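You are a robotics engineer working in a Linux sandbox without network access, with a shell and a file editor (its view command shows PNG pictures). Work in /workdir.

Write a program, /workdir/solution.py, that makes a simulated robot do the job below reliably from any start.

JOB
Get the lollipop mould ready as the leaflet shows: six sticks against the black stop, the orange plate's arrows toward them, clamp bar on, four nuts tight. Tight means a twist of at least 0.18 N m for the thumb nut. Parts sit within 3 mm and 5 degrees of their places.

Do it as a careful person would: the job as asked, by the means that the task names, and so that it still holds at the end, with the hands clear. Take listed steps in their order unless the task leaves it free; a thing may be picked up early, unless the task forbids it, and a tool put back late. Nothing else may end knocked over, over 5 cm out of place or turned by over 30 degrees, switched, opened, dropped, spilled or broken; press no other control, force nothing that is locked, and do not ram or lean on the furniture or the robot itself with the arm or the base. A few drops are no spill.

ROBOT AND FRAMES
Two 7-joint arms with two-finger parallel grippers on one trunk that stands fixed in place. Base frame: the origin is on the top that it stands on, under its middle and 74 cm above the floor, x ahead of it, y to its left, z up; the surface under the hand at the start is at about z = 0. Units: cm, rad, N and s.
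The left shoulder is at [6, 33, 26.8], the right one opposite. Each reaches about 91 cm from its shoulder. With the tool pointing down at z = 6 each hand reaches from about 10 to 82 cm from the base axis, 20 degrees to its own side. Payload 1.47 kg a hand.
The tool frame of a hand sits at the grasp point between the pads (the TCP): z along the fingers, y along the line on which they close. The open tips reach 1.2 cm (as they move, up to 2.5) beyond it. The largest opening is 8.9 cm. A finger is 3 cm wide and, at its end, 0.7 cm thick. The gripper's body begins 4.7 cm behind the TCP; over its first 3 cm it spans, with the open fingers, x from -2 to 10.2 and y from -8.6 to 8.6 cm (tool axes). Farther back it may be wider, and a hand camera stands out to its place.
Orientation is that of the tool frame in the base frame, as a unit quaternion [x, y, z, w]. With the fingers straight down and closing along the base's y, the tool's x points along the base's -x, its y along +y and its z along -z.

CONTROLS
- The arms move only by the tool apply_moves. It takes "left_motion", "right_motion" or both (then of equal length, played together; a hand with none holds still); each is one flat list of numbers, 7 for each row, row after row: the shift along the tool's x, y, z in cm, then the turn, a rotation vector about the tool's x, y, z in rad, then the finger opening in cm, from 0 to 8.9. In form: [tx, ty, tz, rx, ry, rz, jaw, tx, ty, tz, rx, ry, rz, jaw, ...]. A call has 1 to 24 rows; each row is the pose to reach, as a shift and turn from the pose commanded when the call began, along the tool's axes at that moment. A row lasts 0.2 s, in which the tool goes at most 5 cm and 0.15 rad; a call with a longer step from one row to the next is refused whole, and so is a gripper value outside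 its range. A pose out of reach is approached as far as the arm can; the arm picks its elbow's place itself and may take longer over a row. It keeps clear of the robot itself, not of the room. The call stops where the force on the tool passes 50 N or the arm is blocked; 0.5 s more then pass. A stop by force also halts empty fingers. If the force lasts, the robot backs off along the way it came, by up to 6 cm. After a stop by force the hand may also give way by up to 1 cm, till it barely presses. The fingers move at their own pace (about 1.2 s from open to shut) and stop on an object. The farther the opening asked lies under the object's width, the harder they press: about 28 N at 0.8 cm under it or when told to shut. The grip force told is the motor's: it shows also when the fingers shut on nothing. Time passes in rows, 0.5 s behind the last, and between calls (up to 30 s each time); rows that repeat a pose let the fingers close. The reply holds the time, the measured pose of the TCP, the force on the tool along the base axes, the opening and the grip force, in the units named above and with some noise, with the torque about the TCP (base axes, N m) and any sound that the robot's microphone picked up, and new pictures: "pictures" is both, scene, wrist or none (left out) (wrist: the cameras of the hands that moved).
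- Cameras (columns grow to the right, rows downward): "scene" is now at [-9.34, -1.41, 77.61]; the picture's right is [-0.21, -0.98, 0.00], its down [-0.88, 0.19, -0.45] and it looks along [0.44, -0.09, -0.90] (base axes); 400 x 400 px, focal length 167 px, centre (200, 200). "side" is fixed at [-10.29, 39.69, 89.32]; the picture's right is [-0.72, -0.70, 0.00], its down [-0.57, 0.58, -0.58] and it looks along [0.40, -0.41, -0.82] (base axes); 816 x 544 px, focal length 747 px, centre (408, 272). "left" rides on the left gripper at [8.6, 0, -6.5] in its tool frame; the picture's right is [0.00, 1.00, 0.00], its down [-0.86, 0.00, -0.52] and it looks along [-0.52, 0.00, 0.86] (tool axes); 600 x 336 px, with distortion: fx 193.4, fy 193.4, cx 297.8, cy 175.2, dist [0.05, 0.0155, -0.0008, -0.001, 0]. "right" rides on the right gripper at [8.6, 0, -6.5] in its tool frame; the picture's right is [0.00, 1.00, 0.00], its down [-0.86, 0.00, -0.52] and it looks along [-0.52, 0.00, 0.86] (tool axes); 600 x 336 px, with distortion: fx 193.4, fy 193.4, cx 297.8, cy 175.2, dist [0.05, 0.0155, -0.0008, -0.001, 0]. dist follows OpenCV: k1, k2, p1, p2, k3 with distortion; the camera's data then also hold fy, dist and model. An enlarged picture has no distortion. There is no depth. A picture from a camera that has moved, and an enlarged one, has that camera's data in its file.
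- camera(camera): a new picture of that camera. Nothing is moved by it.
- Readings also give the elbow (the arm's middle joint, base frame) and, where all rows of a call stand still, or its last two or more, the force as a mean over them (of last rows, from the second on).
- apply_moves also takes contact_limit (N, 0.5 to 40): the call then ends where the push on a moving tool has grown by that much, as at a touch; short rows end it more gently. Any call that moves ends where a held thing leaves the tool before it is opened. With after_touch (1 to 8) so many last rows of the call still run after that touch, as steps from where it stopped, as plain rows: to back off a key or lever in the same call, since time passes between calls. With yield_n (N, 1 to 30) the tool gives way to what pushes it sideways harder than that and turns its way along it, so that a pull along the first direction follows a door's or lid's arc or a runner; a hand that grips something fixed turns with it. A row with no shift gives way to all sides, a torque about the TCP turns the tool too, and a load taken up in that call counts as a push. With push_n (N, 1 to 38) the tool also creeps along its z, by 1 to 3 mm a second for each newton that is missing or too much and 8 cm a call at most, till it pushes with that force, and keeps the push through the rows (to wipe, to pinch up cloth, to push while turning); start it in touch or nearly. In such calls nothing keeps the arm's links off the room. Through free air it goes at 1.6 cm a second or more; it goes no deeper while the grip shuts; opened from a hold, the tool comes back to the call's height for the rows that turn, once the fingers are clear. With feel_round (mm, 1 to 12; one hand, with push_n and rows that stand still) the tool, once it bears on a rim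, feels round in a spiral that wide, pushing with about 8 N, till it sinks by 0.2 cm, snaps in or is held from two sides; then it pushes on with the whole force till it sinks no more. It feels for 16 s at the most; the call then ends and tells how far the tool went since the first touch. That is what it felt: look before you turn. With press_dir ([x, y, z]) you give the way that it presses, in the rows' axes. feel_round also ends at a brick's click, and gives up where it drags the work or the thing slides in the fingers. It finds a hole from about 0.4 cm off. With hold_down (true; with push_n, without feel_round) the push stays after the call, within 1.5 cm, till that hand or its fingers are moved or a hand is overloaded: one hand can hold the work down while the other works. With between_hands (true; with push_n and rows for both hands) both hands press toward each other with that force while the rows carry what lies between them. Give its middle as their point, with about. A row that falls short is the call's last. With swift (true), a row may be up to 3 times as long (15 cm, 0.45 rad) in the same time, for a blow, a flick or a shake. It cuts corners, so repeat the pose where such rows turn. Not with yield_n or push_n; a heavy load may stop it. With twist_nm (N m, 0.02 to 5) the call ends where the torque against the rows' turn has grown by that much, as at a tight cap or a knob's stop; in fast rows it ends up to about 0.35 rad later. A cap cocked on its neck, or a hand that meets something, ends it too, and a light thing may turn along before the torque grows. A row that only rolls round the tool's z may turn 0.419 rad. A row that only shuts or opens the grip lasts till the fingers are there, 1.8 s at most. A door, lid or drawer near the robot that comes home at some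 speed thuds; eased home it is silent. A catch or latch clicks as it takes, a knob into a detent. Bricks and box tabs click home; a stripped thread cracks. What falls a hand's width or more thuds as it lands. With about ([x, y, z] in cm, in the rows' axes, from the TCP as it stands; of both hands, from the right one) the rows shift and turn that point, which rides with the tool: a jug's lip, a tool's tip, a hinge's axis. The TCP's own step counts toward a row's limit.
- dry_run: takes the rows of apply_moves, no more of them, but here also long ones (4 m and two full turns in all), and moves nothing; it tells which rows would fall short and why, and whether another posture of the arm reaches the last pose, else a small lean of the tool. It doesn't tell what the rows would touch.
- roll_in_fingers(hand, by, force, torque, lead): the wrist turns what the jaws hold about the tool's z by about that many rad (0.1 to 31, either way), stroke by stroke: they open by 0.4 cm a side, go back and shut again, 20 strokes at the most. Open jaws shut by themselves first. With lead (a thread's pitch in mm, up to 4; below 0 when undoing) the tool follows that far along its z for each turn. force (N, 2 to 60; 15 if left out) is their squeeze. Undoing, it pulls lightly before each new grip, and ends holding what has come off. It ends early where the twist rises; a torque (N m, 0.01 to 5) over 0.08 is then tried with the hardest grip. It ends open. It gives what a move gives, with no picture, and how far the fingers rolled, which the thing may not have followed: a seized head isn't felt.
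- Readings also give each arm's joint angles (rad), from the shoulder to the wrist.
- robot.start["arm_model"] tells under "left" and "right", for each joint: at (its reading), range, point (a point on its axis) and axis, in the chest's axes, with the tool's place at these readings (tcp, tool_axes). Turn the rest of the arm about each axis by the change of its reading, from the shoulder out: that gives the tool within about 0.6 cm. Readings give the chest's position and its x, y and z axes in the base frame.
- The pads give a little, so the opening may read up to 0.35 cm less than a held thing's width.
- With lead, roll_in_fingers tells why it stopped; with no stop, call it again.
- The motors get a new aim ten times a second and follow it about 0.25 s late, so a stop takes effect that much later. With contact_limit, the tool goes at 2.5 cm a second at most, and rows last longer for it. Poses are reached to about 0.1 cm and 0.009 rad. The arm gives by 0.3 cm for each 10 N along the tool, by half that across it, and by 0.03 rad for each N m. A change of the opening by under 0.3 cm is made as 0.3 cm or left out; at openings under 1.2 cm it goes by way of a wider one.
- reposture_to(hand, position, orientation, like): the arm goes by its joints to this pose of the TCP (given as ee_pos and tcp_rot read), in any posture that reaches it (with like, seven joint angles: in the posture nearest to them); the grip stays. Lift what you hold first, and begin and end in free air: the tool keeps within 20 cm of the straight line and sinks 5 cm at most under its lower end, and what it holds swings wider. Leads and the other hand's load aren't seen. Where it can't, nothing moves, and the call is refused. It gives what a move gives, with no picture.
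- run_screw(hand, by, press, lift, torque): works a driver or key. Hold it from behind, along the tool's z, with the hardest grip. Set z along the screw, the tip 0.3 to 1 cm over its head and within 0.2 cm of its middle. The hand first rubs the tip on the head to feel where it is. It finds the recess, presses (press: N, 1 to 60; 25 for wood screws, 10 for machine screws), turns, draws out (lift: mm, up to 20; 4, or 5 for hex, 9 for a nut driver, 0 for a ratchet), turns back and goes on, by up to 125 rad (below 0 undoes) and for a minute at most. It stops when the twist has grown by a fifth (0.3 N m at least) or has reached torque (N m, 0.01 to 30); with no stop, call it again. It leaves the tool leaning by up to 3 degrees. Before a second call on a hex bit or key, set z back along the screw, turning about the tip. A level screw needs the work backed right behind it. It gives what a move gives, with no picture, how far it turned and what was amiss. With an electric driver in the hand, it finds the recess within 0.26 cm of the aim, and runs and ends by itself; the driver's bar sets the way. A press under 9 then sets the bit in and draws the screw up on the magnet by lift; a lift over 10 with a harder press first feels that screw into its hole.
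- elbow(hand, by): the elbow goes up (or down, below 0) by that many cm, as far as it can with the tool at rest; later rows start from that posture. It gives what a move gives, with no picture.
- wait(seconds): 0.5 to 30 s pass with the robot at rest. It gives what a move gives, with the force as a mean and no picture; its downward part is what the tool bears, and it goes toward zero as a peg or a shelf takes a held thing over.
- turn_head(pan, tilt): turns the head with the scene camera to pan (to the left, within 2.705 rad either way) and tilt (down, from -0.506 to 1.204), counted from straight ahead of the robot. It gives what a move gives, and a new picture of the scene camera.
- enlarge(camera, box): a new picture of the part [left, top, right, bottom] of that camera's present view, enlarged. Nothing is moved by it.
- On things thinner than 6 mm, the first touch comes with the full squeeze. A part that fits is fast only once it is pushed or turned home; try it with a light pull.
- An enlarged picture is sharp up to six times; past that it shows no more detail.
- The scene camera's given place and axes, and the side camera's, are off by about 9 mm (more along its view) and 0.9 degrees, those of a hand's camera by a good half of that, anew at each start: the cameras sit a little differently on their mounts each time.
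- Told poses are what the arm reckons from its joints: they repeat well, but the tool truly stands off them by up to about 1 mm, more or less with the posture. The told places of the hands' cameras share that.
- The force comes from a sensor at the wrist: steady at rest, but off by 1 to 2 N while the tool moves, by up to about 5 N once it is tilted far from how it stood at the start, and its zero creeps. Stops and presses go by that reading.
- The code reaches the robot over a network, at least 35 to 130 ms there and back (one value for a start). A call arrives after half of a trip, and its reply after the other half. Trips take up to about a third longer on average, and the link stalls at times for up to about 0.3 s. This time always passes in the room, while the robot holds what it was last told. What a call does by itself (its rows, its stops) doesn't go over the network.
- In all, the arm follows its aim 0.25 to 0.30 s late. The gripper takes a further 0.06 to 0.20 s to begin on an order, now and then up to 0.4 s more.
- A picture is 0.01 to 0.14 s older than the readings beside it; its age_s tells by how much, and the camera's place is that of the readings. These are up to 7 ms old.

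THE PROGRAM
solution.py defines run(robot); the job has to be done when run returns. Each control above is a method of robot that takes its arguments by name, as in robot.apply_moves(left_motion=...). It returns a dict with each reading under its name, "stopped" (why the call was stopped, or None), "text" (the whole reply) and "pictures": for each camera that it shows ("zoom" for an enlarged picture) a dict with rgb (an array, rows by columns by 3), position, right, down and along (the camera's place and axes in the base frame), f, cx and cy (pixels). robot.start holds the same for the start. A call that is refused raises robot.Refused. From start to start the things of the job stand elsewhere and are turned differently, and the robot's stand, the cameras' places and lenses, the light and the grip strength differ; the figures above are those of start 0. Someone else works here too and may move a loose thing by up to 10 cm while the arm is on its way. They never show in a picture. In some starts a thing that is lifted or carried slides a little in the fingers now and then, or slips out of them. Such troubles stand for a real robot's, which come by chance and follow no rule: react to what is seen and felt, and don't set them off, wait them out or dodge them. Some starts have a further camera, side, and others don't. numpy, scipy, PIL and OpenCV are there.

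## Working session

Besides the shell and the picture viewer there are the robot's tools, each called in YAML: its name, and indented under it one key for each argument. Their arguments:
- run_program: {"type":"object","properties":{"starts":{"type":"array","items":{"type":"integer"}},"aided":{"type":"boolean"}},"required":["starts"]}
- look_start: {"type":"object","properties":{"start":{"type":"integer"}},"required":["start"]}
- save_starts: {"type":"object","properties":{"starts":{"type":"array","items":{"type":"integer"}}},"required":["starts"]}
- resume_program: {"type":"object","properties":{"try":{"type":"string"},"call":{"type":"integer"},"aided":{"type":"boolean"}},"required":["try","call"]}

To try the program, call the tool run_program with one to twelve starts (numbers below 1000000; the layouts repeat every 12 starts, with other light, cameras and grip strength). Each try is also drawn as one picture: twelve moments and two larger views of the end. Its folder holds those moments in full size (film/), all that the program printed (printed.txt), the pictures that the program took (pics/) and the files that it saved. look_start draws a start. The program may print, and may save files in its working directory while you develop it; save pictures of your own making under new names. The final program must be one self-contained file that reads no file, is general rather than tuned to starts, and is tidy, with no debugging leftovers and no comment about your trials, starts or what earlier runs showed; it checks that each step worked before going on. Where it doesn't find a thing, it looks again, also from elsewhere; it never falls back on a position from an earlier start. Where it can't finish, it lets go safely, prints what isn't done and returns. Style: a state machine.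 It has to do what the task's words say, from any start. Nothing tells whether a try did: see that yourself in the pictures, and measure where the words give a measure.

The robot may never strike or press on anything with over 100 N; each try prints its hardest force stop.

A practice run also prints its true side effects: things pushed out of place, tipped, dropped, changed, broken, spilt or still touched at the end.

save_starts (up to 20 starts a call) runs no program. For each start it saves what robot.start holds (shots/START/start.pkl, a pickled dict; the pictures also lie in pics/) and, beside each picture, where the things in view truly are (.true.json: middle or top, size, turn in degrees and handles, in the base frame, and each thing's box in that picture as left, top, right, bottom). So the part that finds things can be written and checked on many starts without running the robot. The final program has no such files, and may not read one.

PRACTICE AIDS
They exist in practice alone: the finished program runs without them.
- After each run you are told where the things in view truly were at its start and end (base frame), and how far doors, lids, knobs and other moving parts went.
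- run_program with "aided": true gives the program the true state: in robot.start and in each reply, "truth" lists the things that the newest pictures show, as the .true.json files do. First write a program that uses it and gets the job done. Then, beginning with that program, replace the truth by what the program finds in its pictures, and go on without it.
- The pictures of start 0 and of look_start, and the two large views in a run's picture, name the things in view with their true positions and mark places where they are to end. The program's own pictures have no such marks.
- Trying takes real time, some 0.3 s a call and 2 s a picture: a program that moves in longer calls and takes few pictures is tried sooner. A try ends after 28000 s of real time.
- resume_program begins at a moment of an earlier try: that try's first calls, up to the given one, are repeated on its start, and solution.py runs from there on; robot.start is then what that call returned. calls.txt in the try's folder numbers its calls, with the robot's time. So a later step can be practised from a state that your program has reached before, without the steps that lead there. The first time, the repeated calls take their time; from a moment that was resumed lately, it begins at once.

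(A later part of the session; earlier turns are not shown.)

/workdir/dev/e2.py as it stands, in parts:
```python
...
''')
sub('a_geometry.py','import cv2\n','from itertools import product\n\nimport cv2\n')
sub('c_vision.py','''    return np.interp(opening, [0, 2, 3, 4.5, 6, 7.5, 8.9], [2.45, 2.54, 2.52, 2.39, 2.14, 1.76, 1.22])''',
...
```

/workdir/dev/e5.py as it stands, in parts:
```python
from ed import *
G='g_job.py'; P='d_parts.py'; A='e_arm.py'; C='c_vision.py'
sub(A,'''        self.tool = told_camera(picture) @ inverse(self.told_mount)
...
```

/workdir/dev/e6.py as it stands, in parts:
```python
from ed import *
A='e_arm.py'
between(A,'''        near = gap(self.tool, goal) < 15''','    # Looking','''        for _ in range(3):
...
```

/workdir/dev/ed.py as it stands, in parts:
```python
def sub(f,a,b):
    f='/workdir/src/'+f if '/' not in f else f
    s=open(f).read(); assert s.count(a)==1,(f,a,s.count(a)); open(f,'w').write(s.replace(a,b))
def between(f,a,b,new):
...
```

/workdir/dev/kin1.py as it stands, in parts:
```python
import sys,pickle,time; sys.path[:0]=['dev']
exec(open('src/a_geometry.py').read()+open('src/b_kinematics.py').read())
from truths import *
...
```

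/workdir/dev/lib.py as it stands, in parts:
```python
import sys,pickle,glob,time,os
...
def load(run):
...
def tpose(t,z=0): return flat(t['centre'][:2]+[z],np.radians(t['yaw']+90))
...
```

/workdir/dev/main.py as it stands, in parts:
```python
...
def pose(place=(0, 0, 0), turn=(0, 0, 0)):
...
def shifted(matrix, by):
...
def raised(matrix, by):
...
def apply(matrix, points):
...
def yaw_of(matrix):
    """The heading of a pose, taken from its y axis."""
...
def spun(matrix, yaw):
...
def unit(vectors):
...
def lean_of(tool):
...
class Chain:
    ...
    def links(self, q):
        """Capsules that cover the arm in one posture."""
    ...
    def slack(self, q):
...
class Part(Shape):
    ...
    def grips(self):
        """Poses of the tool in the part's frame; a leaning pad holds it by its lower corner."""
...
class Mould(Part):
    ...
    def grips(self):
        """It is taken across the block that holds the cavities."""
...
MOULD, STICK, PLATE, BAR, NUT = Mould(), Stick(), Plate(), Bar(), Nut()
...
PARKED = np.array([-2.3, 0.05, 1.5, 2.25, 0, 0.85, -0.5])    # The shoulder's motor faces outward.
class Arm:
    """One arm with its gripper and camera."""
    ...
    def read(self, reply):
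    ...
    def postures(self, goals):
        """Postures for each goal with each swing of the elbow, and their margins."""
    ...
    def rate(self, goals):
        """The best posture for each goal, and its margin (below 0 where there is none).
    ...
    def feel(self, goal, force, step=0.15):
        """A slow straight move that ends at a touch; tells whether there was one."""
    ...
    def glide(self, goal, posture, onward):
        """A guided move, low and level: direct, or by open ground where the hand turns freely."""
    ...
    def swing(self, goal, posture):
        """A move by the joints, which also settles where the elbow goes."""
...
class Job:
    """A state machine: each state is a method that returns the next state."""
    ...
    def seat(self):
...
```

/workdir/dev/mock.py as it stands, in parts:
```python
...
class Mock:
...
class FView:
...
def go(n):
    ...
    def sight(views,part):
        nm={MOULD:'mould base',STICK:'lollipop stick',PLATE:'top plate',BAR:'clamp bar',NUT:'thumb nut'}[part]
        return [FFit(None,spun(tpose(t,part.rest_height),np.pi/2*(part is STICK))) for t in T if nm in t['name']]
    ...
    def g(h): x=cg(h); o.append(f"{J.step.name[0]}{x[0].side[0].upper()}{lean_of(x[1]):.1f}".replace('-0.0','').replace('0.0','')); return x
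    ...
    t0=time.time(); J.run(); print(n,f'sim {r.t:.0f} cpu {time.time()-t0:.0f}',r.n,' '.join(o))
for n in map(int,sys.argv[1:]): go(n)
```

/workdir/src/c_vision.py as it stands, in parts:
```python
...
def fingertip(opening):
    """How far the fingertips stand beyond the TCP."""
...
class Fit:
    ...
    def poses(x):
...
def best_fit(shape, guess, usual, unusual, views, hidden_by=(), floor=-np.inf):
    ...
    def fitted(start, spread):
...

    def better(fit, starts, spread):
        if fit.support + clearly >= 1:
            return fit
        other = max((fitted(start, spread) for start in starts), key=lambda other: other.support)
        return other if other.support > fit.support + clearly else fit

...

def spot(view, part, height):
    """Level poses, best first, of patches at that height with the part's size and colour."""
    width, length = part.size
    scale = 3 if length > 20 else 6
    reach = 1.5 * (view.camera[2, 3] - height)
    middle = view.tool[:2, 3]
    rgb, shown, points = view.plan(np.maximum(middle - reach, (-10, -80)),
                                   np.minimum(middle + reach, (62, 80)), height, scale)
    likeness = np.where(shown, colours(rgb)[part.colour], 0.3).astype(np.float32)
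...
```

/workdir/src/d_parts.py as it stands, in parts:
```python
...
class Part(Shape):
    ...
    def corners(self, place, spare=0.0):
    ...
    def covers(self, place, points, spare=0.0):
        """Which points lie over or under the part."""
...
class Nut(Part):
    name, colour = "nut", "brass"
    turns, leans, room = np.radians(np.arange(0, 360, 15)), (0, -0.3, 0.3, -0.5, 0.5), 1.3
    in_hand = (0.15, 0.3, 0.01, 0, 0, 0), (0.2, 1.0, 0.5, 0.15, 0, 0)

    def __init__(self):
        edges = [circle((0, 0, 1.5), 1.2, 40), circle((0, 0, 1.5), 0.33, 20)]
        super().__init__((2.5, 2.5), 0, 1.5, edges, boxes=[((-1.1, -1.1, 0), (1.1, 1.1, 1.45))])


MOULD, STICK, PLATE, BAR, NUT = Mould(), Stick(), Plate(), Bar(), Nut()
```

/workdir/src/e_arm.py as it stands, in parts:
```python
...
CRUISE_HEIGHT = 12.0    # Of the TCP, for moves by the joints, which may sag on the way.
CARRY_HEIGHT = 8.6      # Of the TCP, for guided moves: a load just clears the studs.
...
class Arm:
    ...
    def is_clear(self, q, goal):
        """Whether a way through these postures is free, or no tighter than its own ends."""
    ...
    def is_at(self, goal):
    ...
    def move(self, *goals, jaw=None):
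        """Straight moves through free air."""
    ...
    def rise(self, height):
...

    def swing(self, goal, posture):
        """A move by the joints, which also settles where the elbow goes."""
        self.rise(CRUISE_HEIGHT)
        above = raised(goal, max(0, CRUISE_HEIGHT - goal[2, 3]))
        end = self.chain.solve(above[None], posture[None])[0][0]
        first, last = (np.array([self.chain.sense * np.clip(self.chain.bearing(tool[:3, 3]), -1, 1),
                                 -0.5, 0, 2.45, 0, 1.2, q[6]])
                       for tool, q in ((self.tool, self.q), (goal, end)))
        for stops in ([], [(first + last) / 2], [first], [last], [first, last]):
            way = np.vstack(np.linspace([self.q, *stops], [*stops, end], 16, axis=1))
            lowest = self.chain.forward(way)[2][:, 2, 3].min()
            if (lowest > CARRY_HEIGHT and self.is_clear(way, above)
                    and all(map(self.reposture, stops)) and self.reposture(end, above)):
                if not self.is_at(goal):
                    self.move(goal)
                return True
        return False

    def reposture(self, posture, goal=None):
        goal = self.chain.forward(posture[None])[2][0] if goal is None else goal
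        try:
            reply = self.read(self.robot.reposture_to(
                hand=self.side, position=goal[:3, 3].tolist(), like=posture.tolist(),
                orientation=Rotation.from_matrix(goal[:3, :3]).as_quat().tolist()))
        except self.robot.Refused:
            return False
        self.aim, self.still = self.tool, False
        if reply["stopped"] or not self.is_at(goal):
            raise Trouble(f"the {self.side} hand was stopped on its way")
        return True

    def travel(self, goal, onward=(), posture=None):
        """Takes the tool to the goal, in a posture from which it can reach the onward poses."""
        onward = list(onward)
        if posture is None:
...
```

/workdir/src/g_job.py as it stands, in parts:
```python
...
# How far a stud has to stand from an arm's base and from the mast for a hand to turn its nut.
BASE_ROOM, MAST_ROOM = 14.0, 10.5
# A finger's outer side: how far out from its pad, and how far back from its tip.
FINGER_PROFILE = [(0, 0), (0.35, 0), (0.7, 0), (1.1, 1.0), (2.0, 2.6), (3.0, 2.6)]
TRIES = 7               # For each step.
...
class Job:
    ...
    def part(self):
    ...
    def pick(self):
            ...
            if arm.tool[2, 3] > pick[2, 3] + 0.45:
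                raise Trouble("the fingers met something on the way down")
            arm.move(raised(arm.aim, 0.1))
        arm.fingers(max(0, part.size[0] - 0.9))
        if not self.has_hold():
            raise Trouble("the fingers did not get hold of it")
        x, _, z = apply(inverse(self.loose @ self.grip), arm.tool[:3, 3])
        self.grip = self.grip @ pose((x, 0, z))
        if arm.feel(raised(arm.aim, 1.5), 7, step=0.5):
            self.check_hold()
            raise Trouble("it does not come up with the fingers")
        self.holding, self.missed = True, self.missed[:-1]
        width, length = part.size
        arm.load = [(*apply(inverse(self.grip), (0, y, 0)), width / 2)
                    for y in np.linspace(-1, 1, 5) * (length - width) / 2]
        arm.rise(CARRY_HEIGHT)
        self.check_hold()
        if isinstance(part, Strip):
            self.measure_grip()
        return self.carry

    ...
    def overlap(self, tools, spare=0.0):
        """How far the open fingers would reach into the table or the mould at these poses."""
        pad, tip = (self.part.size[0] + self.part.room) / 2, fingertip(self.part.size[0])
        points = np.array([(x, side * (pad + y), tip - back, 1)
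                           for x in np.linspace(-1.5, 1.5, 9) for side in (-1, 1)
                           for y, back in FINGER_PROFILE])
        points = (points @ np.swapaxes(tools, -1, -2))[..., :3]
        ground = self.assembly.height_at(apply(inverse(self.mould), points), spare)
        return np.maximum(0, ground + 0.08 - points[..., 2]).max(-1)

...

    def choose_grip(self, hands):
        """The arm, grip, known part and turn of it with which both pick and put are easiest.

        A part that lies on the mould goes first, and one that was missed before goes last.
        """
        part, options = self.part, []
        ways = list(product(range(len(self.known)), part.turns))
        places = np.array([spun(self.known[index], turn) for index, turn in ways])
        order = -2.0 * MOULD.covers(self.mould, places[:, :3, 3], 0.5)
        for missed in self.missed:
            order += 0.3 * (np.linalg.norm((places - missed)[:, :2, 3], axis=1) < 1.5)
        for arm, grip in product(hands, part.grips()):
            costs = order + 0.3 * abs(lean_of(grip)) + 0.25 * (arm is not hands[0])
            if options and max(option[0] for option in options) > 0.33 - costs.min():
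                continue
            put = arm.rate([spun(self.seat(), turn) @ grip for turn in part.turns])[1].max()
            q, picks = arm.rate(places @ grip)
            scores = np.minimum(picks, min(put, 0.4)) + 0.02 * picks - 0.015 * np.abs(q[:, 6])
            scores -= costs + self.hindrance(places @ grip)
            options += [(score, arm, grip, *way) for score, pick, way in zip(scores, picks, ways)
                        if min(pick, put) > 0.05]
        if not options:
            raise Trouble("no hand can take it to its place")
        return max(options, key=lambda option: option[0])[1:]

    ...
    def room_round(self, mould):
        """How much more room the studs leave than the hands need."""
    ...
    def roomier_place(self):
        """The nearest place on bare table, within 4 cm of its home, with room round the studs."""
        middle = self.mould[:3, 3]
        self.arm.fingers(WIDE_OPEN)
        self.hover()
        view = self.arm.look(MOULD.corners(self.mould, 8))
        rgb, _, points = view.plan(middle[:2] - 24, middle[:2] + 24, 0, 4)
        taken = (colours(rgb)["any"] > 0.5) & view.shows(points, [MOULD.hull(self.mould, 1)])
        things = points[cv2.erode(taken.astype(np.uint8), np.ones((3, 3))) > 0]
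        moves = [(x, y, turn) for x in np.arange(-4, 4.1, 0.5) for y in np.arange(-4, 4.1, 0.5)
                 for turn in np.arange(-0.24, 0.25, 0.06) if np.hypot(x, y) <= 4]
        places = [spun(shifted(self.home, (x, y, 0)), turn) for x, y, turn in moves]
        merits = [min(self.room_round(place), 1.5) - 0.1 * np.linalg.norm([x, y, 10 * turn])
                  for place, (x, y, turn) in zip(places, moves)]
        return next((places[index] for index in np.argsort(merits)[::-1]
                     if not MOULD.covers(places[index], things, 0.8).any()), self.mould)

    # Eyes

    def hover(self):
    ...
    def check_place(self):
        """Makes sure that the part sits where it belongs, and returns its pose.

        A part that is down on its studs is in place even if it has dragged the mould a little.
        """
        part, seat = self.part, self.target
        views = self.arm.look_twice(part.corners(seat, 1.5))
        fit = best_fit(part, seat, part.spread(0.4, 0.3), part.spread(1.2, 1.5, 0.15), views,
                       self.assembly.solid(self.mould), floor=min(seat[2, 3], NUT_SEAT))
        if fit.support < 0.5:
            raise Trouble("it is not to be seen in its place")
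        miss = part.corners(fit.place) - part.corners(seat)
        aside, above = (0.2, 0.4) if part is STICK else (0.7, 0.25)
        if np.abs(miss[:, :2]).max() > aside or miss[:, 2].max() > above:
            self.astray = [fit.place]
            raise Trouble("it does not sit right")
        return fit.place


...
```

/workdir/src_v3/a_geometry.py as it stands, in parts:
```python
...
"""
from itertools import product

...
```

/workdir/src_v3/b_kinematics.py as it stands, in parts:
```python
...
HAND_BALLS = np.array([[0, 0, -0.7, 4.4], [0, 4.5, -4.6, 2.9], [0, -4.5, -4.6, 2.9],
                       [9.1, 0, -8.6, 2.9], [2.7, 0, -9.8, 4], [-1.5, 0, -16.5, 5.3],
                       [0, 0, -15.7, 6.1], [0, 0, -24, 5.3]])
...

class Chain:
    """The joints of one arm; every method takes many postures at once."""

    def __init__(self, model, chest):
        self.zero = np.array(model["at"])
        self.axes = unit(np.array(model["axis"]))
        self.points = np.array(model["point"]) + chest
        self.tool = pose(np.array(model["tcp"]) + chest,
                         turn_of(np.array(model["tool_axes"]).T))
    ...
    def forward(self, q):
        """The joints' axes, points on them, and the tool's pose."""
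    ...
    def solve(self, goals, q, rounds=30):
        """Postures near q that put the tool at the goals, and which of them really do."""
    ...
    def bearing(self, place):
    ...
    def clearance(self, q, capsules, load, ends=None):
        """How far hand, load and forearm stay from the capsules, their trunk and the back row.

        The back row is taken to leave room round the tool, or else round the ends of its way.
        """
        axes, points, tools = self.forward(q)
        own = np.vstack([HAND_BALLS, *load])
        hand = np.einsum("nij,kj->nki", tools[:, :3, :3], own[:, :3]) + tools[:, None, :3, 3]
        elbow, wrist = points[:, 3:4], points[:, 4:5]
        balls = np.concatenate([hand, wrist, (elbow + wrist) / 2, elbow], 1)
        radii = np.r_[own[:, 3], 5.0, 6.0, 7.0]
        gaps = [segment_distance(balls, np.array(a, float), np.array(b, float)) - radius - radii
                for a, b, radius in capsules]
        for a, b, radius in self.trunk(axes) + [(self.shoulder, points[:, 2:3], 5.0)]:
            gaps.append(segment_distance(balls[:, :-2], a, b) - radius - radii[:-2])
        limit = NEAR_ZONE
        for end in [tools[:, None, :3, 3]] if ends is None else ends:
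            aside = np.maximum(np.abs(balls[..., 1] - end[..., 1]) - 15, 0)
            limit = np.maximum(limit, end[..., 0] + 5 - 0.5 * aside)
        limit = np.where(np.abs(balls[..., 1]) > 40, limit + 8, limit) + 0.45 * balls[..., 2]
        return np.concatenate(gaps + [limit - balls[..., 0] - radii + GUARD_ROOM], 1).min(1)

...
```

```bash
cd /workdir/dev && python3 - <<'EOF'
from ed import *
between('c_vision.py','    def better(fit, starts, spread):','def spot(','''    def better(fit, starts, spread, clearly):
        if fit.support + clearly >= 1:
            return fit
        other = max((fitted(start, spread) for start in starts), key=lambda other: other.support)
        return other if other.support > fit.support + clearly else fit

    margin = 0.1 if len(views) == 1 else 0.03
    higher = raised(guess, max(0, floor + 0.7 * unusual[2] - guess[2, 3]))
    fit = better(fitted(guess, usual), [higher], unusual, 0.11 if shape is STICK else margin)
    if shape is STICK:
        fit = better(fit, [fit.place @ pose((0, y, 0)) for y in np.arange(-2, 2.1, 0.25)],
                     np.minimum(unusual, (0.05, 0.15, 0.1, 0.02, 0, 0.01)), margin)
    return fit


''')
sub('d_parts.py','''(0, -0.3, 0.3, -0.5, 0.5), 1.3
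''','''(0, -0.3, 0.3, -0.5, 0.5), 1.3
    shifts = np.linspace(-0.8, 0.8, 9)
''')
sub('g_job.py','''        """How far the open fingers would reach into the table or the mould at these poses."""
        pad, tip = (self.part.size[0] + self.part.room) / 2, fingertip(self.part.size[0])
        points = np.array([(x, side * (pad + y), tip - back, 1)
                           for x in np.linspace(-1.5, 1.5, 9) for side in (-1, 1)
                           for y, back in FINGER_PROFILE])
''','''        """How far the shutting fingers would reach into the table or the mould at these poses."""
        width, room = self.part.size[0], self.part.room
        points = np.array([(x, side * ((width + room) / 2 + y), fingertip(width) - back, 1)
                           for x in np.linspace(-1.5, 1.5, 9) for side in (-1, 1)
                           for y, back in [(0.1 - room / 2, 0), *FINGER_PROFILE]])
''')
sub('g_job.py','''        if arm.feel(raised(arm.aim, 1.5), 7, step=0.5):
''','''        aside = self.way_out()
        self.loose = shifted(self.loose, aside)
        if arm.feel(raised(shifted(arm.aim, aside), 1.5), 7, step=0.5):
''')
sub('g_job.py','''(0, y, 0)), width / 2)
''','''(0, y, 0)), width / 2 + 2)
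''')
sub('g_job.py','''    def choose_grip(self, hands):''','''    def way_out(self):
        """The level shift that takes the part clear of an arm's base, if it lies close to one."""
        outs = np.vstack([(self.part.corners(self.loose) - arm.chain.shoulder) * (1, 1, 0)
                          for arm in (self.left, self.right)])
        distances = np.linalg.norm(outs, axis=1)
        return unit(outs[np.argmin(distances)]) * np.clip(BASE_GIRTH - distances.min(), 0, 2.5)

    def choose_grip(self, hands):''')
sub('g_job.py','''BASE_ROOM, MAST_ROOM = 14.0, 10.5
''','''BASE_ROOM, MAST_ROOM = 14.0, 10.5
BASE_GIRTH = 9.5        # How far from the axis of an arm's base a part can be lifted freely.
''')
between('g_job.py','        merits = [min(self.room_round(place), 1.5)','    # Eyes','''        merits = [min(self.room_round(place), 1.5) - 0.1 * np.linalg.norm([x, y, 10 * turn])
                  - 0.6 * MOULD.covers(place, things, 3).any()
                  for place, (x, y, turn) in zip(places, moves)]
        return next((places[index] for index in np.argsort(merits)[::-1]
                     if not MOULD.covers(places[index], things, 1.1).any()), self.mould)

''')
sub('g_job.py','''        miss = part.corners(fit.place) - part.corners(seat)
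        aside, above = (0.2, 0.4) if part is STICK else (0.7, 0.25)
''','''        ends = [(0, side * part.size[1] / 2, part.top) for side in (-1, 1)]
        miss = apply(fit.place, ends) - apply(seat, ends)
        aside, above = (0.2, 0.4) if part is STICK else (0.7, 0.3)
''')
EOF
cd .. ; dev/mk.sh t_dev; python3 dev/mock.py 0 1 2 3 4 5 6 7 8 9 10 11 2>&1 | grep -v "^The mould"
```

```text
1643 dev/main.py
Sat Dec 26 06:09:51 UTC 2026
0 sim 792 cpu 10 {'r': 31, 'a': 397, 'short': 0} sL sL sL sL sL sL oR cR0.5 nL [L4.9] nL [L3.0] nL [L4.9] nL-0.3 [L4.9]
1 sim 760 cpu 10 {'r': 35, 'a': 373, 'short': 2} sL sL sL sL sL sL oR cR0.5 nL [L4.9] nL [L4.9] nL-0.3 [L4.9] nL-0.5 [L4.9]
2 sim 775 cpu 10 {'r': 38, 'a': 386, 'short': 0} sL sL sL sL sL sL oR cR0.5 nL [L4.9] nL-0.3 [L3.3] nL-0.3 [L4.9] nL-0.3 [L4.9]
3 sim 805 cpu 10 {'r': 36, 'a': 408, 'short': 0} room -4.2->0.9 [3.  2.5] 0.24 sL sL sL sL sL sL oR cR nL [L4.9] nL [L3.3] nL-0.3 [L4.9] nL-0.3 [L3.8]
4 sim 795 cpu 10 {'r': 37, 'a': 392, 'short': 4} room -2.9->1.7 [2. 1.] 0.24 sL sL sL sL sL sL oR cR nL [L4.9] nL [L3.8] nL [L4.9] nL-0.3 [L4.9]
5 sim 774 cpu 10 {'r': 34, 'a': 398, 'short': 0} sL sL sL sL sL sL oR cR0.5 nL [L4.9] nL-0.3 [L3.1] nL-0.3 [L4.9] nL-0.3 [L3.8]
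6 sim 764 cpu 10 {'r': 35, 'a': 374, 'short': 2} sL sL sL sL sL sL oR cR0.5 nL [L4.9] nL [L4.9] nL-0.3 [L4.9] nL-0.5 [L4.9]
7 sim 765 cpu 9 {'r': 37, 'a': 374, 'short': 2} sL sL sL sL sL sL oR cR nL [L4.9] nL [L4.9] nL-0.3 [L4.9] nL-0.3 [L4.9]
8 sim 770 cpu 10 {'r': 35, 'a': 374, 'short': 2} sL sL sL sL sL sL oR cR nL [L4.9] nL-0.3 [L4.9] nL-0.3 [L4.9] nL-0.5 [L4.9]
9 sim 762 cpu 9 {'r': 38, 'a': 373, 'short': 2} sL sL sL sL sL sL oR cR nL [L4.9] nL [L4.9] nL-0.3 [L4.9] nL-0.3 [L4.9]
10 sim 807 cpu 11 {'r': 38, 'a': 392, 'short': 1} room -1.4->1.6 [ 1.5 -0.5] -0.12 sL sL sL sL sL0.3 sL0.3 oR0.3 cR0.5 nL-0.3 [L4.9] nL-0.3 [L4.9] nL-0.5 [L4.9] nL-0.3 [R3.8]
nut 4: the left hand finds no way to [19.3  2.5  9.8]
nut 4: the left hand finds no way to [19.3  2.   9.8]
nut 4: the left hand finds no way to [19.3  2.3  9.8]
nut 4: the left hand finds no way to [19.3  2.   9.8]
nut 4: the left hand finds no way to [19.3  2.3  9.8]
nut 4: the left hand finds no way to [19.3  2.   9.8]
nut 4: the left hand finds no way to [19.3  2.3  9.8]
nut 4: the left hand finds no way to [38.  65.2 16.1]
Not done: nut 4
11 sim 694 cpu 11 {'r': 29, 'a': 353, 'short': 7} sL sL sL sL sL sL oR cR nL [L4.9] nL [L4.9] nL [L4.9] nL-0.5
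```

```bash
cd /workdir/dev && cat > x7.py <<'EOF'
import sys
src=open('mock.py').read().replace("for n in map(int,sys.argv[1:]): go(n)","")
exec(src)
_t=Arm.travel
def travel(self,goal,onward=(),posture=None):
    try: return _t(self,goal,onward,posture)
    except Trouble:
        q,s=self.postures([goal]+list(onward)); p=q[0,s.min(0).argmax()]
        print('now',self.tool[:3,3],self.q,'margin',self.margin(self.q[None]),'slack',self.chain.slack(self.q[None]),'lean',lean_of(self.tool))
        print('goal',goal[:3,3],np.degrees(yaw_of(goal)),lean_of(goal),p,s)
        ic=Arm.is_clear; ir=Arm.in_reach
        def a(self,q,g):
            m=self.margin(np.vstack([self.q,q]),[self.tool[:3,3],g[:3,3]]); r=ic(self,q,g); print(' clear',r,m.min(),m.argmin(),len(m),m[0],m[-1],self.chain.slack(q).min()); return r
        def b(self,p): r=ir(self,p); print(' reach',r); return r
        Arm.is_clear=a; Arm.in_reach=b
        print('glide',self.glide(goal,p,list(onward))); print('swing',self.swing(goal,p))
        sys.exit()
Arm.travel=travel
go(11)
EOF
python3 x7.py
```

```text
now [ 6.85  17.313 12.   ] [ 2.88   1.82  -1.967  2.729  0.942  2.358 -0.755] margin [0.698] slack [0.174] lean -0.5000182864826708
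goal [19.338  2.491  9.789] -36.000000000000014 -0.5000000000000002 [ 1.586 -0.408 -0.459  2.922 -1.292  0.422 -1.48 ] [[ 0.564  0.184  0.877  0.138  0.933]
 [ 0.596 -0.549  0.999 -0.549  0.988]]
 clear False -1.742698867884362 10 24 0.6978808793534004 0.9504525574299763 -0.26113614850759026
 clear False -1.604465914059285 5 35 0.6978808793534004 0.9504525574299763 0.06798369240512558
glide False
 clear False -1.8559979579000325 7 33 0.6978808793534004 0.9212688227016734 0.1744702198383501
 clear False -1.9467210781443378 7 33 0.6978808793534004 0.9212688227016734 0.1744702198383501
 clear False -1.7711010544981236 6 33 0.6978808793534004 0.9212688227016734 0.1744702198383501
 clear False -1.9467210781443378 7 49 0.6978808793534004 0.9212688227016734 0.1744702198383501
swing False
```

```bash
cd /workdir/dev && sed -i 's/^Arm.travel=travel/Arm.travel=travel\nArm.retreat=lambda s:None/' x7.py && python3 x7.py
```

```text
now [ 33.557 -27.885  12.   ] [ 1.768  1.342 -1.512  1.1    1.341  1.622  0.489] margin [0.222] slack [0.717] lean -8.010575544357028e-16
goal [17.242 29.313 12.   ] 140.0 -0.5000000000000001 [ 1.103 -0.845 -0.639  2.927 -0.428  1.51   0.218] [[ 0.826  0.852  0.86   0.85   0.855]
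 [ 0.434  0.146  0.482 -0.093  0.522]]
 clear False -0.1566600303470569 1 19 0.22191264909458575 0.8745542647747673 0.2336386410099145
 clear False -1.2218719532665698 2 28 0.22191264909458575 0.8745542647747673 0.2336386410099145
glide False
 clear False -2.293174720377878 5 17 0.22191264909458575 0.8745542647747673 0.2336386410099145
 clear False -4.182354180480432 6 33 0.22191264909458575 0.8745542647747673 0.2336386410099145
 clear False -1.9484849650398042 5 33 0.22191264909458575 0.8745542647747673 0.2336386410099145
 clear False -6.198394732020284 6 33 0.22191264909458575 0.8745542647747673 0.2336386410099145
 clear False -1.9484849650398042 5 49 0.22191264909458575 0.8745542647747673 0.2336386410099145
swing False
```

```bash
cd /workdir/dev && sed -i 's/^Arm.retreat=lambda s:None/_r=Arm.retreat\nArm.retreat=lambda s:None if s.load else _r(s)/' x7.py && python3 x7.py
```

```text
now [17.242 29.313 12.   ] [ 2.439  1.647 -1.931  2.855  0.763  1.932 -1.258] margin [0.875] slack [0.304] lean -0.5000120048133271
goal [19.338  2.491  9.789] -36.000000000000014 -0.5000000000000002 [ 1.586 -0.408 -0.459  2.922 -1.292  0.422 -1.48 ] [[ 0.564  0.184  0.877  0.138  0.933]
 [ 0.596 -0.549  0.999 -0.549  0.988]]
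 clear False -0.45801897607231723 13 24 0.874802404015603 0.9504525574299763 -0.11450474401807931
 clear True 0.2973186298966475 22 27 0.874802404015603 0.9504525574299763 0.07432965747416187
 reach False
glide False
swing False
```

```bash
cd /workdir/dev && python3 - <<'EOF'
from ed import *
sub('a_geometry.py','from itertools import product','from itertools import islice, product')
between('e_arm.py','    def swing(self, goal, posture):','    def reposture(','''    def swing(self, goal, posture):
        """A move by the joints, which also settles where the elbow goes."""
        self.rise(CRUISE_HEIGHT)
        above = raised(goal, max(0, CRUISE_HEIGHT - goal[2, 3]))
        end = self.chain.solve(above[None], posture[None])[0][0]

        def is_free(stops):
            q = np.vstack(np.linspace([self.q, *stops], [*stops, end], 16, axis=1))
            tools = self.chain.forward(q)[2]
            balls, radii = hand_balls(tools, self.load)
            return (tools[:, 2, 3].min() > CARRY_HEIGHT and (balls[..., 2] - radii).min() > 2.5
                    and self.is_clear(q, above))

        for stops in islice(filter(is_free, self.ways(above, end)), 8):
            if all(map(self.reposture, stops)) and self.reposture(end, above):
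                if not self.is_at(goal):
                    self.move(goal)
                return True
        return False

    def ways(self, goal, end):
        """Lists of postures that may lead to the end posture: plain ones first, then detours."""
        first, last = (np.array([self.chain.sense * np.clip(self.chain.bearing(tool[:3, 3]), -1, 1),
                                 -0.5, 0, 2.45, 0, 1.2, q[6]])
                       for tool, q in ((self.tool, self.q), (goal, end)))
        yield from ([], [(first + last) / 2], [first], [last], [first, last])
        chance = np.random.default_rng(0)
        for spread in np.linspace(0.15, 0.8, 100):
            aside = chance.normal(0, spread, 7)
            yield [(self.q + end) / 2 + aside]
            yield [(self.q + first) / 2 + aside, first, last]
            yield [first, last, (last + end) / 2 + aside]

''')
sub('b_kinematics.py','''class Chain:''','''def hand_balls(tools, load):
    """The middles, at each pose of the tool, and the radii of the balls round hand and load."""
    balls = np.vstack([HAND_BALLS, *load])
    middles = np.einsum("nij,kj->nki", tools[:, :3, :3], balls[:, :3]) + tools[:, None, :3, 3]
    return middles, balls[:, 3]


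class Chain:''')
sub('b_kinematics.py','''        own = np.vstack([HAND_BALLS, *load])
        hand = np.einsum("nij,kj->nki", tools[:, :3, :3], own[:, :3]) + tools[:, None, :3, 3]
''','''        hand, radii = hand_balls(tools, load)
''')
sub('b_kinematics.py','np.r_[own[:, 3], 5.0, 6.0, 7.0]','np.r_[radii, 5.0, 6.0, 7.0]')
EOF
cd .. ; dev/mk.sh t_dev; (python3 dev/mock.py 0 1 2 3 4 5 & python3 dev/mock.py 6 7 8 9 10 11; wait) 2>&1 | grep -v "^The mould"; cat dev/truths.py
```

```text
1664 dev/main.py
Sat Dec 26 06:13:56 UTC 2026
0 sim 791 cpu 9 {'r': 37, 'a': 391, 'short': 0} sL sL sL sL sL sL oR cR0.5 nL [L4.9] nL [L3.0] nL [L4.9] nL-0.3 [L4.9]
1 sim 760 cpu 10 {'r': 36, 'a': 372, 'short': 2} sL sL sL sL sL sL oR cR0.5 nL [L4.9] nL [L4.9] nL-0.3 [L4.9] nL-0.5 [L4.9]
2 sim 775 cpu 9 {'r': 38, 'a': 386, 'short': 0} sL sL sL sL sL sL oR cR0.5 nL [L4.9] nL-0.3 [L3.3] nL-0.3 [L4.9] nL-0.3 [L4.9]
3 sim 805 cpu 10 {'r': 36, 'a': 408, 'short': 0} room -4.2->0.9 [3.  2.5] 0.24 sL sL sL sL sL sL oR cR nL [L4.9] nL [L3.3] nL-0.3 [L4.9] nL-0.3 [L3.8]
4 sim 795 cpu 10 {'r': 37, 'a': 392, 'short': 4} room -2.9->1.7 [2. 1.] 0.24 sL sL sL sL sL sL oR cR nL [L4.9] nL [L3.8] nL [L4.9] nL-0.3 [L4.9]
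5 sim 777 cpu 10 {'r': 35, 'a': 398, 'short': 0} sL sL sL sL sL sL oR cR0.5 nL [L4.9] nL-0.3 [L3.1] nL-0.3 [L4.9] nL-0.3 [L3.8]
6 sim 764 cpu 10 {'r': 35, 'a': 374, 'short': 2} sL sL sL sL sL sL oR cR0.5 nL [L4.9] nL [L4.9] nL-0.3 [L4.9] nL-0.5 [L4.9]
7 sim 765 cpu 9 {'r': 37, 'a': 374, 'short': 2} sL sL sL sL sL sL oR cR nL [L4.9] nL [L4.9] nL-0.3 [L4.9] nL-0.3 [L4.9]
8 sim 770 cpu 10 {'r': 35, 'a': 374, 'short': 2} sL sL sL sL sL sL oR cR nL [L4.9] nL-0.3 [L4.9] nL-0.3 [L4.9] nL-0.5 [L4.9]
9 sim 762 cpu 9 {'r': 38, 'a': 373, 'short': 2} sL sL sL sL sL sL oR cR nL [L4.9] nL [L4.9] nL-0.3 [L4.9] nL-0.3 [L4.9]
10 sim 807 cpu 11 {'r': 38, 'a': 392, 'short': 1} room -1.4->1.6 [ 1.5 -0.5] -0.12 sL sL sL sL sL0.3 sL0.3 oR0.3 cR0.5 nL-0.3 [L4.9] nL-0.3 [L4.9] nL-0.5 [L4.9] nL-0.3 [R3.8]
11 sim 758 cpu 10 {'r': 35, 'a': 373, 'short': 0} sL sL sL sL sL sL oR cR nL [L4.9] nL [L4.9] nL [L4.9] nL-0.5 [L4.9]
import json,glob,numpy as np
def things(s):
    out={}
    for f in glob.glob(f'/workdir/shots/{s}/pics/*.true.json'):
        for t in json.load(open(f))['things']:
            out[(t['name'],tuple(t['centre']))]=t
    return list(out.values())
def mould(s):
    t=[t for t in things(s) if 'base' in t['name']][0]
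    return np.array(t['centre'][:2]),np.radians(t['yaw']+90)
def rot(a): return np.array([[np.cos(a),-np.sin(a)],[np.sin(a),np.cos(a)]])
if __name__=='__main__':
    for s in range(12):
        c,a=mould(s)
        o=f'{s:2d} '
        for X in(-3.9,3.9):
            for Y in(-13.1,13.1):
                p=c+rot(a)@[X,Y]
                o+=f'({p[0]:5.1f},{p[1]:5.1f}) L{np.hypot(*(p-[6,33])):3.0f} R{np.hypot(*(p-[6,-33])):4.1f} M{np.hypot(*p):3.0f} | '
        print(o)
```

```bash
cd /workdir/dev && cat > stress.py <<'EOF'
import sys,copy,io,contextlib
src=open('mock.py').read().replace("for n in map(int,sys.argv[1:]): go(n)","")
exec(src)
_things=things
SIZE={'mould base':(13.2,29),'lollipop stick':(10,.5),'top plate':(5.6,29),'clamp bar':(1.8,29),'thumb nut':(2.5,2.5)}
def kind(t): return next((k for k in SIZE if k in t['name']),None)
def pts(t):
    w,l=SIZE[kind(t)]; return apply(tpose(t),[(a,b,0) for a in np.linspace(-w/2,w/2,5) for b in np.linspace(-l/2,l/2,15)])[:,:2]
def free(t,T):
    P=pts(t)
    if min(np.linalg.norm(P-c,axis=1).min()-r for c,r in(((6,33),7.2),((6,-33),7.2),((0,0),5.5)))<0 or P[:,0].min()<3 or P[:,0].max()>50: return False
    return all(np.linalg.norm(P[:,None]-pts(o)[None],axis=2).min()>2 for o in T if o is not t and not(kind(o)==kind(t)=='lollipop stick'))
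def shuffled(seed):
    g=np.random.default_rng(seed)
    while True:
        T=[t for t in copy.deepcopy(_things(seed%12)) if kind(t)]
        U=[]
        for t in T:
            if not any(kind(u)==kind(t) and np.linalg.norm(np.subtract(u['centre'],t['centre']))<1 for u in U): U.append(t)
        T=U; d=g.uniform((-2,-4,0),(3,10 if seed%12!=10 else 2,0))
        for t in T: t['centre']=(t['centre']+d).tolist()
        if all(free(t,[]) for t in T): break
    moved=[]
    for k in g.permutation(len(T))[:5]:
        t=T[k]; old=t['centre'],t['yaw']
        for _ in range(30):
            a=g.uniform(0,7); r=g.uniform(3,10); t['centre']=(np.array(old[0])+(r*np.cos(a),r*np.sin(a),0)).tolist(); t['yaw']=old[1]+g.uniform(-20,20)
            if free(t,T): moved.append((kind(t).split()[-1],np.round(t['centre'][:2]).tolist(),round(t['yaw']))); break
        else: t['centre'],t['yaw']=old
    return T,moved
if __name__=='__main__':
  for seed in range(int(sys.argv[1]),int(sys.argv[2])):
    T,moved=shuffled(seed); things=lambda n:T
    out=io.StringIO()
    with contextlib.redirect_stdout(out): go(seed%12)
    L=out.getvalue().splitlines()
    if len(L)>2 or len(sys.argv)>3:
        m=[t for t in T if 'base' in t['name']][0]
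        print('SEED',seed,np.round(m['centre'][:2],1),round(m['yaw']),moved); print('   '+'\n   '.join(dict.fromkeys(L)),flush=True)
EOF
(timeout 560 python3 stress.py 0 42 > /tmp/s1.txt 2>&1 & timeout 560 python3 stress.py 42 84 > /tmp/s2.txt 2>&1; wait); cat /tmp/s1.txt /tmp/s2.txt | cut -c1-220
```

```text
SEED 1 [19.3  5.7] -100 [('stick', [39.0, 28.0], -96), ('nut', [34.0, 37.0], -90), ('stick', [39.0, 21.0], -101), ('nut', [24.0, 42.0], -118), ('plate', [33.0, -38.0], -117)]
   nut 4: no hand can take it to its place
   The mould is ready.
   1 sim 795 cpu 11 {'r': 37, 'a': 383, 'short': 0} sL sL sL sL sL sL oR cR0.5 nL [L4.9] nL-0.3 [L4.9] nL-0.3 [L4.9] nL-0.3 [R3.7]
SEED 5 [22.9 -0.7] -84 [('plate', [41.0, -31.0], -83), ('bar', [17.0, -35.0], -97), ('stick', [41.0, 31.0], -80), ('stick', [43.0, 36.0], -115), ('base', [23.0, -1.0], -84)]
   clamp bar: no hand can take it to its place
   Not done: clamp bar, nut 1, nut 2, nut 3, nut 4
   5 sim 401 cpu 8 {'r': 58, 'a': 149, 'short': 0} sL sL sL sL sL sL oR
SEED 13 [21.   4.4] -100 [('plate', [38.0, -29.0], -99), ('stick', [39.0, 35.0], -85), ('stick', [40.0, 31.0], -100), ('nut', [15.0, 37.0], -39), ('bar', [24.0, -37.0], -99)]
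   nut 4: no hand can take it to its place
   The mould is ready.
   1 sim 780 cpu 10 {'r': 37, 'a': 375, 'short': 2} sL sL sL sL sL sL oR cR0.5 nL [L4.9] nL [L4.9] nL [L4.9] nL-0.3 [R4.9]
SEED 18 [33.2 -5.3] -70 [('nut', [15.0, 12.0], -77), ('stick', [37.0, 19.0], -73), ('base', [33.0, -5.0], -70), ('stick', [30.0, 38.0], -76), ('stick', [38.0, 32.0], -81)]
   orange plate: the right hand cannot get to [43.4 -1.6  8.6]
   Not done: orange plate, clamp bar, nut 1, nut 2, nut 3, nut 4
   6 sim 233 cpu 3 {'r': 22, 'a': 109, 'short': 0} sL sL sL sL sL sL oR
SEED 29 [15.4 -4. ] -101 [('nut', [20.0, 27.0], -99), ('stick', [25.0, 17.0], -113), ('base', [15.0, -4.0], -101), ('stick', [31.0, 22.0], -92), ('stick', [36.0, 17.0], -76)]
   clamp bar: no hand can take it to its place
   Not done: clamp bar, nut 1, nut 2, nut 3, nut 4
   5 sim 404 cpu 8 {'r': 59, 'a': 148, 'short': 0} sL sL sL sL sL sL oR
SEED 30 [25.4 -6.7] -85 [('stick', [36.0, 22.0], -106), ('bar', [16.0, -37.0], -89), ('nut', [19.0, 14.0], -123), ('stick', [32.0, 16.0], -104), ('nut', [17.0, 22.0], -80)]
   clamp bar: no hand can take it to its place
   Not done: clamp bar, nut 1, nut 2, nut 3, nut 4
   6 sim 407 cpu 8 {'r': 62, 'a': 149, 'short': 0} sL sL sL sL sL sL oR
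SEED 32 [28.4 -0.6] -100 [('stick', [32.0, 31.0], -103), ('stick', [35.0, 41.0], -69), ('nut', [27.0, 39.0], -109), ('nut', [14.0, 27.0], -92), ('stick', [44.0, 27.0], -94)]
   nut 4: no hand can take it to its place
   The mould is ready.
   8 sim 799 cpu 10 {'r': 36, 'a': 378, 'short': 2} sL sL sL sL sL sL oR cR nL [L4.9] nL [L4.9] nL-0.3 [L4.9] nL [L4.9]
SEED 44 [ 23.  -12.9] -115 [('stick', [38.0, 23.0], -67), ('nut', [12.0, 17.0], -86), ('base', [23.0, -13.0], -115), ('plate', [38.0, -41.0], -91), ('nut', [16.0, 24.0], -90)]
   orange plate: the right hand cannot get to [ 34.5 -16.2   8.6]
   Not done: orange plate, clamp bar, nut 1, nut 2, nut 3, nut 4
   8 sim 254 cpu 4 {'r': 23, 'a': 116, 'short': 0} room -1.4->1.5 [2. 2.] -0.06 sL sL sL sL sL sL oR
SEED 45 [31.7 -1.7] -73 [('base', [32.0, -2.0], -73), ('nut', [18.0, 13.0], -69), ('stick', [31.0, 29.0], -47), ('nut', [20.0, 28.0], -84), ('stick', [37.0, 17.0], -78)]
   orange plate: the right hand cannot get to [42.1  1.4  8.6]
   Not done: orange plate, clamp bar, nut 1, nut 2, nut 3, nut 4
   9 sim 234 cpu 3 {'r': 20, 'a': 109, 'short': 0} sL sL sL sL sL sL oR
SEED 49 [18.5  0.7] -100 [('nut', [25.0, 32.0], -106), ('stick', [38.0, 31.0], -78), ('nut', [27.0, 40.0], -68), ('stick', [36.0, 22.0], -88), ('stick', [41.0, 12.0], -103)]
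   nut 4: no hand can take it to its place
   The mould is ready.
   1 sim 779 cpu 11 {'r': 35, 'a': 376, 'short': 3} sL sL sL sL sL sL oR cR0.5 nL [L4.9] nL-0.3 [L4.9] nL-0.3 [L4.9] nL [L4.9]
SEED 53 [13.9  2.2] -84 [('stick', [26.0, 29.0], -90), ('nut', [14.0, 25.0], -120), ('nut', [9.0, 25.0], -95), ('stick', [35.0, 32.0], -102), ('bar', [13.0, -27.0], -63)]
   clamp bar: no hand can take it to its place
   Not done: clamp bar, nut 1, nut 2, nut 3, nut 4
   5 sim 403 cpu 8 {'r': 61, 'a': 146, 'short': 0} sL sL sL sL sL sL0.3 oR
SEED 62 [12.5  2.9] -93 [('nut', [21.0, 23.0], -58), ('base', [12.0, 3.0], -93), ('stick', [44.0, 29.0], -62), ('plate', [32.0, -33.0], -93), ('stick', [38.0, 29.0], -54)]
   clamp bar: no hand can take it to its place
   Not done: clamp bar, nut 1, nut 2, nut 3, nut 4
   2 sim 413 cpu 8 {'r': 61, 'a': 148, 'short': 0} sL sL sL sL sL sL0.3 oR
SEED 73 [19.2 -3.4] -100 [('nut', [37.0, 38.0], -107), ('bar', [17.0, -36.0], -91), ('stick', [44.0, 20.0], -107), ('nut', [33.0, 27.0], -123), ('nut', [21.0, 19.0], -120)]
   clamp bar: no hand can take it to its place
   Not done: clamp bar, nut 1, nut 2, nut 3, nut 4
   1 sim 390 cpu 8 {'r': 58, 'a': 148, 'short': 0} sL sL sL sL sL sL oR
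SEED 75 [16.  -2.1] -92 [('stick', [41.0, 25.0], -85), ('stick', [40.0, 28.0], -91), ('bar', [20.0, -33.0], -95), ('stick', [41.0, 32.0], -108), ('plate', [40.0, -31.0], -95)]
   clamp bar: no hand can take it to its place
   Not done: clamp bar, nut 1, nut 2, nut 3, nut 4
   3 sim 421 cpu 8 {'r': 59, 'a': 149, 'short': 0} sL sL sL sL sL sL oR
SEED 76 [21.2 -3.6] -92 [('stick', [38.0, 31.0], -86), ('stick', [36.0, 29.0], -99), ('bar', [16.0, -37.0], -108), ('nut', [40.0, 9.0], -60), ('stick', [44.0, 21.0], -96)]
   clamp bar: no hand can take it to its place
   Not done: clamp bar, nut 1, nut 2, nut 3, nut 4
   4 sim 413 cpu 8 {'r': 60, 'a': 150, 'short': 1} sL sL sL sL sL sL oR
```

```bash
cd /workdir/dev && cat > x8.py <<'EOF'
import sys
exec(open('stress.py').read().replace("__name__=='__main__'","False"))
for seed in (5,29,30,53,62,73,75,76):
    T,moved=shuffled(seed); r=Mock(seed%12); J=Job(r); r.job=J
    J.mould=tpose([t for t in T if 'base' in t['name']][0]); J.todo=J.todo[7:]
    bar=tpose([t for t in T if 'bar' in t['name']][0],1.4)
    for a in (J.left,J.right): a.resting=a.chain.links(PARKED); a.mould=J.mould
    print(seed,'bar',bar[:2,3].round(1),round(np.degrees(yaw_of(bar))),'seat',J.seat()[:2,3].round(1))
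    for lean in (-0.3,0,0.3,0.5,0.7):
        o=f'  lean {lean:4}'
        for off in (-4,0,4):
            BAR.leans=(lean,); BAR.off_centre=0; g=shifted(next(BAR.grips()),(0,-off,0))
            for arm in (J.right,J.left):
                put=arm.rate([spun(J.seat(),t)@g for t in BAR.turns])[1].max(); pick=arm.rate([spun(bar,t)@g for t in BAR.turns])[1].max()
                o+=f' {arm.side[0]}{max(pick,-1):5.1f}{max(put,-1):5.1f}'+('*' if min(pick,put)>0.05 else ' ')
            o+=' |'
        print(o)
EOF
python3 x8.py
```

```text
5 bar [ 17.  -34.6] -7 seat [19.  -1.2]
  lean -0.3 r -1.0  1.0  l -1.0  1.0  | r -1.0  1.0  l -1.0  1.0  | r -0.5  1.0  l -0.3  1.0  |
  lean    0 r -1.0  1.0  l -1.0  1.0  | r -1.0  1.0  l -1.0  1.0  | r -1.0  1.0  l -1.0  1.0  |
  lean  0.3 r -0.5  1.0  l -1.0  1.0  | r -1.0  1.0  l -1.0  1.0  | r -1.0  1.0  l -1.0  1.0  |
  lean  0.5 r  0.0  1.0  l -1.0  1.0  | r -0.9  1.0  l -1.0  1.0  | r -1.0  1.0  l -1.0  1.0  |
  lean  0.7 r  0.5  0.8* l -0.2  0.9  | r -0.7  1.0  l -1.0  1.0  | r -1.0  1.0  l -1.0  1.0  |
29 bar [ 20.6 -36.5] 11 seat [11.6 -3.3]
  lean -0.3 r -0.4  1.0  l -1.0  1.0  | r -0.0  0.8  l -1.0  1.0  | r  0.4  1.0* l  0.0  1.0  |
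  lean    0 r -0.3  1.0  l -1.0  1.0  | r -1.0  0.8  l -1.0  0.8  | r -0.3  1.0  l -1.0  1.0  |
  lean  0.3 r  0.3  0.1* l  0.0  1.0  | r -0.1  0.6  l -1.0  0.9  | r -0.4  1.0  l -1.0  1.0  |
  lean  0.5 r  0.8  1.0* l  0.0  0.7  | r  0.4 -0.2  l -0.3  0.7  | r -0.0  0.3  l -1.0  0.8  |
  lean  0.7 r  1.0  1.0* l  0.1  0.6* | r  0.9  0.6* l -0.0  0.6  | r  0.5  0.5* l -0.5  0.5  |
30 bar [ 16.  -36.7] 1 seat [21.5 -7. ]
  lean -0.3 r -1.0  1.0  l -1.0  1.0  | r -1.0  1.0  l -1.0  1.0  | r -0.2  1.0  l -1.0  1.0  |
  lean    0 r -1.0  1.0  l -1.0  1.0  | r -1.0  1.0  l -1.0  1.0  | r -1.0  1.0  l -1.0  1.0  |
  lean  0.3 r -0.2  1.0  l -1.0  1.0  | r -1.0  1.0  l -1.0  1.0  | r -1.0  1.0  l -1.0  1.0  |
  lean  0.5 r  0.4  1.0* l -1.0  1.0  | r -0.3  0.9  l -1.0  1.0  | r -1.0  0.9  l -1.0  1.0  |
  lean  0.7 r  0.9  1.0* l -1.0  1.0  | r  0.1  1.0* l -1.0  1.0  | r -1.0  0.9  l -1.0  1.0  |
53 bar [ 12.6 -27.4] 27 seat [10.   1.8]
  lean -0.3 r -1.0  0.3  l -1.0  0.3  | r -1.0  0.2  l -1.0  0.2  | r -0.6  1.0  l -0.2  0.8  |
  lean    0 r -1.0  0.7  l -1.0  0.7  | r -1.0  0.1  l -1.0  0.1  | r -1.0  0.7  l -1.0  0.7  |
  lean  0.3 r -0.9  0.7  l -0.2  0.7  | r -1.0  0.2  l -1.0  0.2  | r -1.0  0.3  l -1.0  0.3  |
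  lean  0.5 r -0.1  0.4  l -0.1 -0.1  | r -1.0  0.2  l -1.0 -0.0  | r -1.0  0.0  l -1.0 -0.0  |
  lean  0.7 r  0.2  0.1* l  0.2  0.3* | r -1.0  0.2  l -1.0 -0.1  | r -1.0 -0.3  l -1.0 -0.3  |
62 bar [ 19.8 -33.3] -6 seat [8.6 3.1]
  lean -0.3 r -1.0  0.3  l -1.0  0.6  | r -0.5  0.2  l  0.2  0.2* | r -0.1  1.0  l  1.0  0.1* |
  lean    0 r -1.0  0.5  l -0.1  0.8  | r -1.0 -0.0  l -1.0 -0.0  | r -1.0  1.0  l -0.2  0.8  |
  lean  0.3 r -0.1 -0.2  l -0.0  0.1  | r -0.5  0.2  l -0.5  0.2  | r -1.0  0.6  l -1.0  0.6  |
  lean  0.5 r  0.4  0.0  l  0.4 -0.4  | r -0.0 -0.1  l -0.5 -0.1  | r -0.4  0.2  l -0.6  0.1  |
  lean  0.7 r  0.8 -0.3  l  1.0 -0.4  | r  0.5 -0.2  l -0.1 -0.3  | r  0.1 -0.3  l -0.7 -0.3  |
73 bar [ 17.2 -36.2] -1 seat [15.3 -2.7]
  lean -0.3 r -1.0  1.0  l -1.0  1.0  | r -0.9  1.0  l -1.0  1.0  | r -0.2  1.0  l -0.8  1.0  |
  lean    0 r -1.0  1.0  l -1.0  1.0  | r -1.0  1.0  l -1.0  1.0  | r -1.0  1.0  l -1.0  1.0  |
  lean  0.3 r -0.2  0.9  l -1.0  1.0  | r -0.9  0.9  l -1.0  1.0  | r -1.0  1.0  l -1.0  1.0  |
  lean  0.5 r  0.3  1.0* l -1.0  0.8  | r -0.1  0.9  l -1.0  1.0  | r -1.0  0.9  l -1.0  1.0  |
  lean  0.7 r  0.8  1.0* l -0.7  0.6  | r  0.2  1.0* l -1.0  1.0  | r -0.9  0.9  l -1.0  1.0  |
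75 bar [ 20.1 -33.4] -5 seat [12.1 -2. ]
  lean -0.3 r -1.0  1.0  l -1.0  1.0  | r -0.4  0.9  l  0.2  1.0* | r -0.1  1.0  l  1.0  1.0* |
  lean    0 r -1.0  1.0  l -0.0  1.0  | r -1.0  1.0  l -1.0  1.0  | r -1.0  1.0  l -0.2  1.0  |
  lean  0.3 r -0.1  0.9  l  0.1  0.9* | r -0.4  0.8  l -0.3  0.9  | r -1.0  1.0  l -1.0  1.0  |
  lean  0.5 r  0.4  0.4* l  0.5  0.4* | r -0.0  0.7  l -0.4  0.7  | r -0.4  0.9  l -0.4  1.0  |
  lean  0.7 r  0.8  0.4* l  1.0  0.5* | r  0.4  0.2* l  0.0  0.5  | r  0.1  0.7* l -0.6  0.7  |
76 bar [ 16.3 -36.8] -18 seat [17.3 -3.5]
  lean -0.3 r -1.0  1.0  l -1.0  1.0  | r -1.0  1.0  l -1.0  1.0  | r -0.5  1.0  l -0.3  1.0  |
  lean    0 r -1.0  1.0  l -1.0  1.0  | r -1.0  1.0  l -1.0  1.0  | r -1.0  1.0  l -1.0  1.0  |
  lean  0.3 r -0.5  0.9  l -1.0  1.0  | r -1.0  0.9  l -1.0  1.0  | r -1.0  1.0  l -1.0  1.0  |
  lean  0.5 r  0.0  1.0  l -1.0  0.9  | r -0.9  0.9  l -1.0  1.0  | r -1.0  1.0  l -1.0  1.0  |
  lean  0.7 r  0.5  1.0* l -1.0  0.8  | r -0.7  1.0  l -1.0  1.0  | r -1.0  0.9  l -1.0  1.0  |
```

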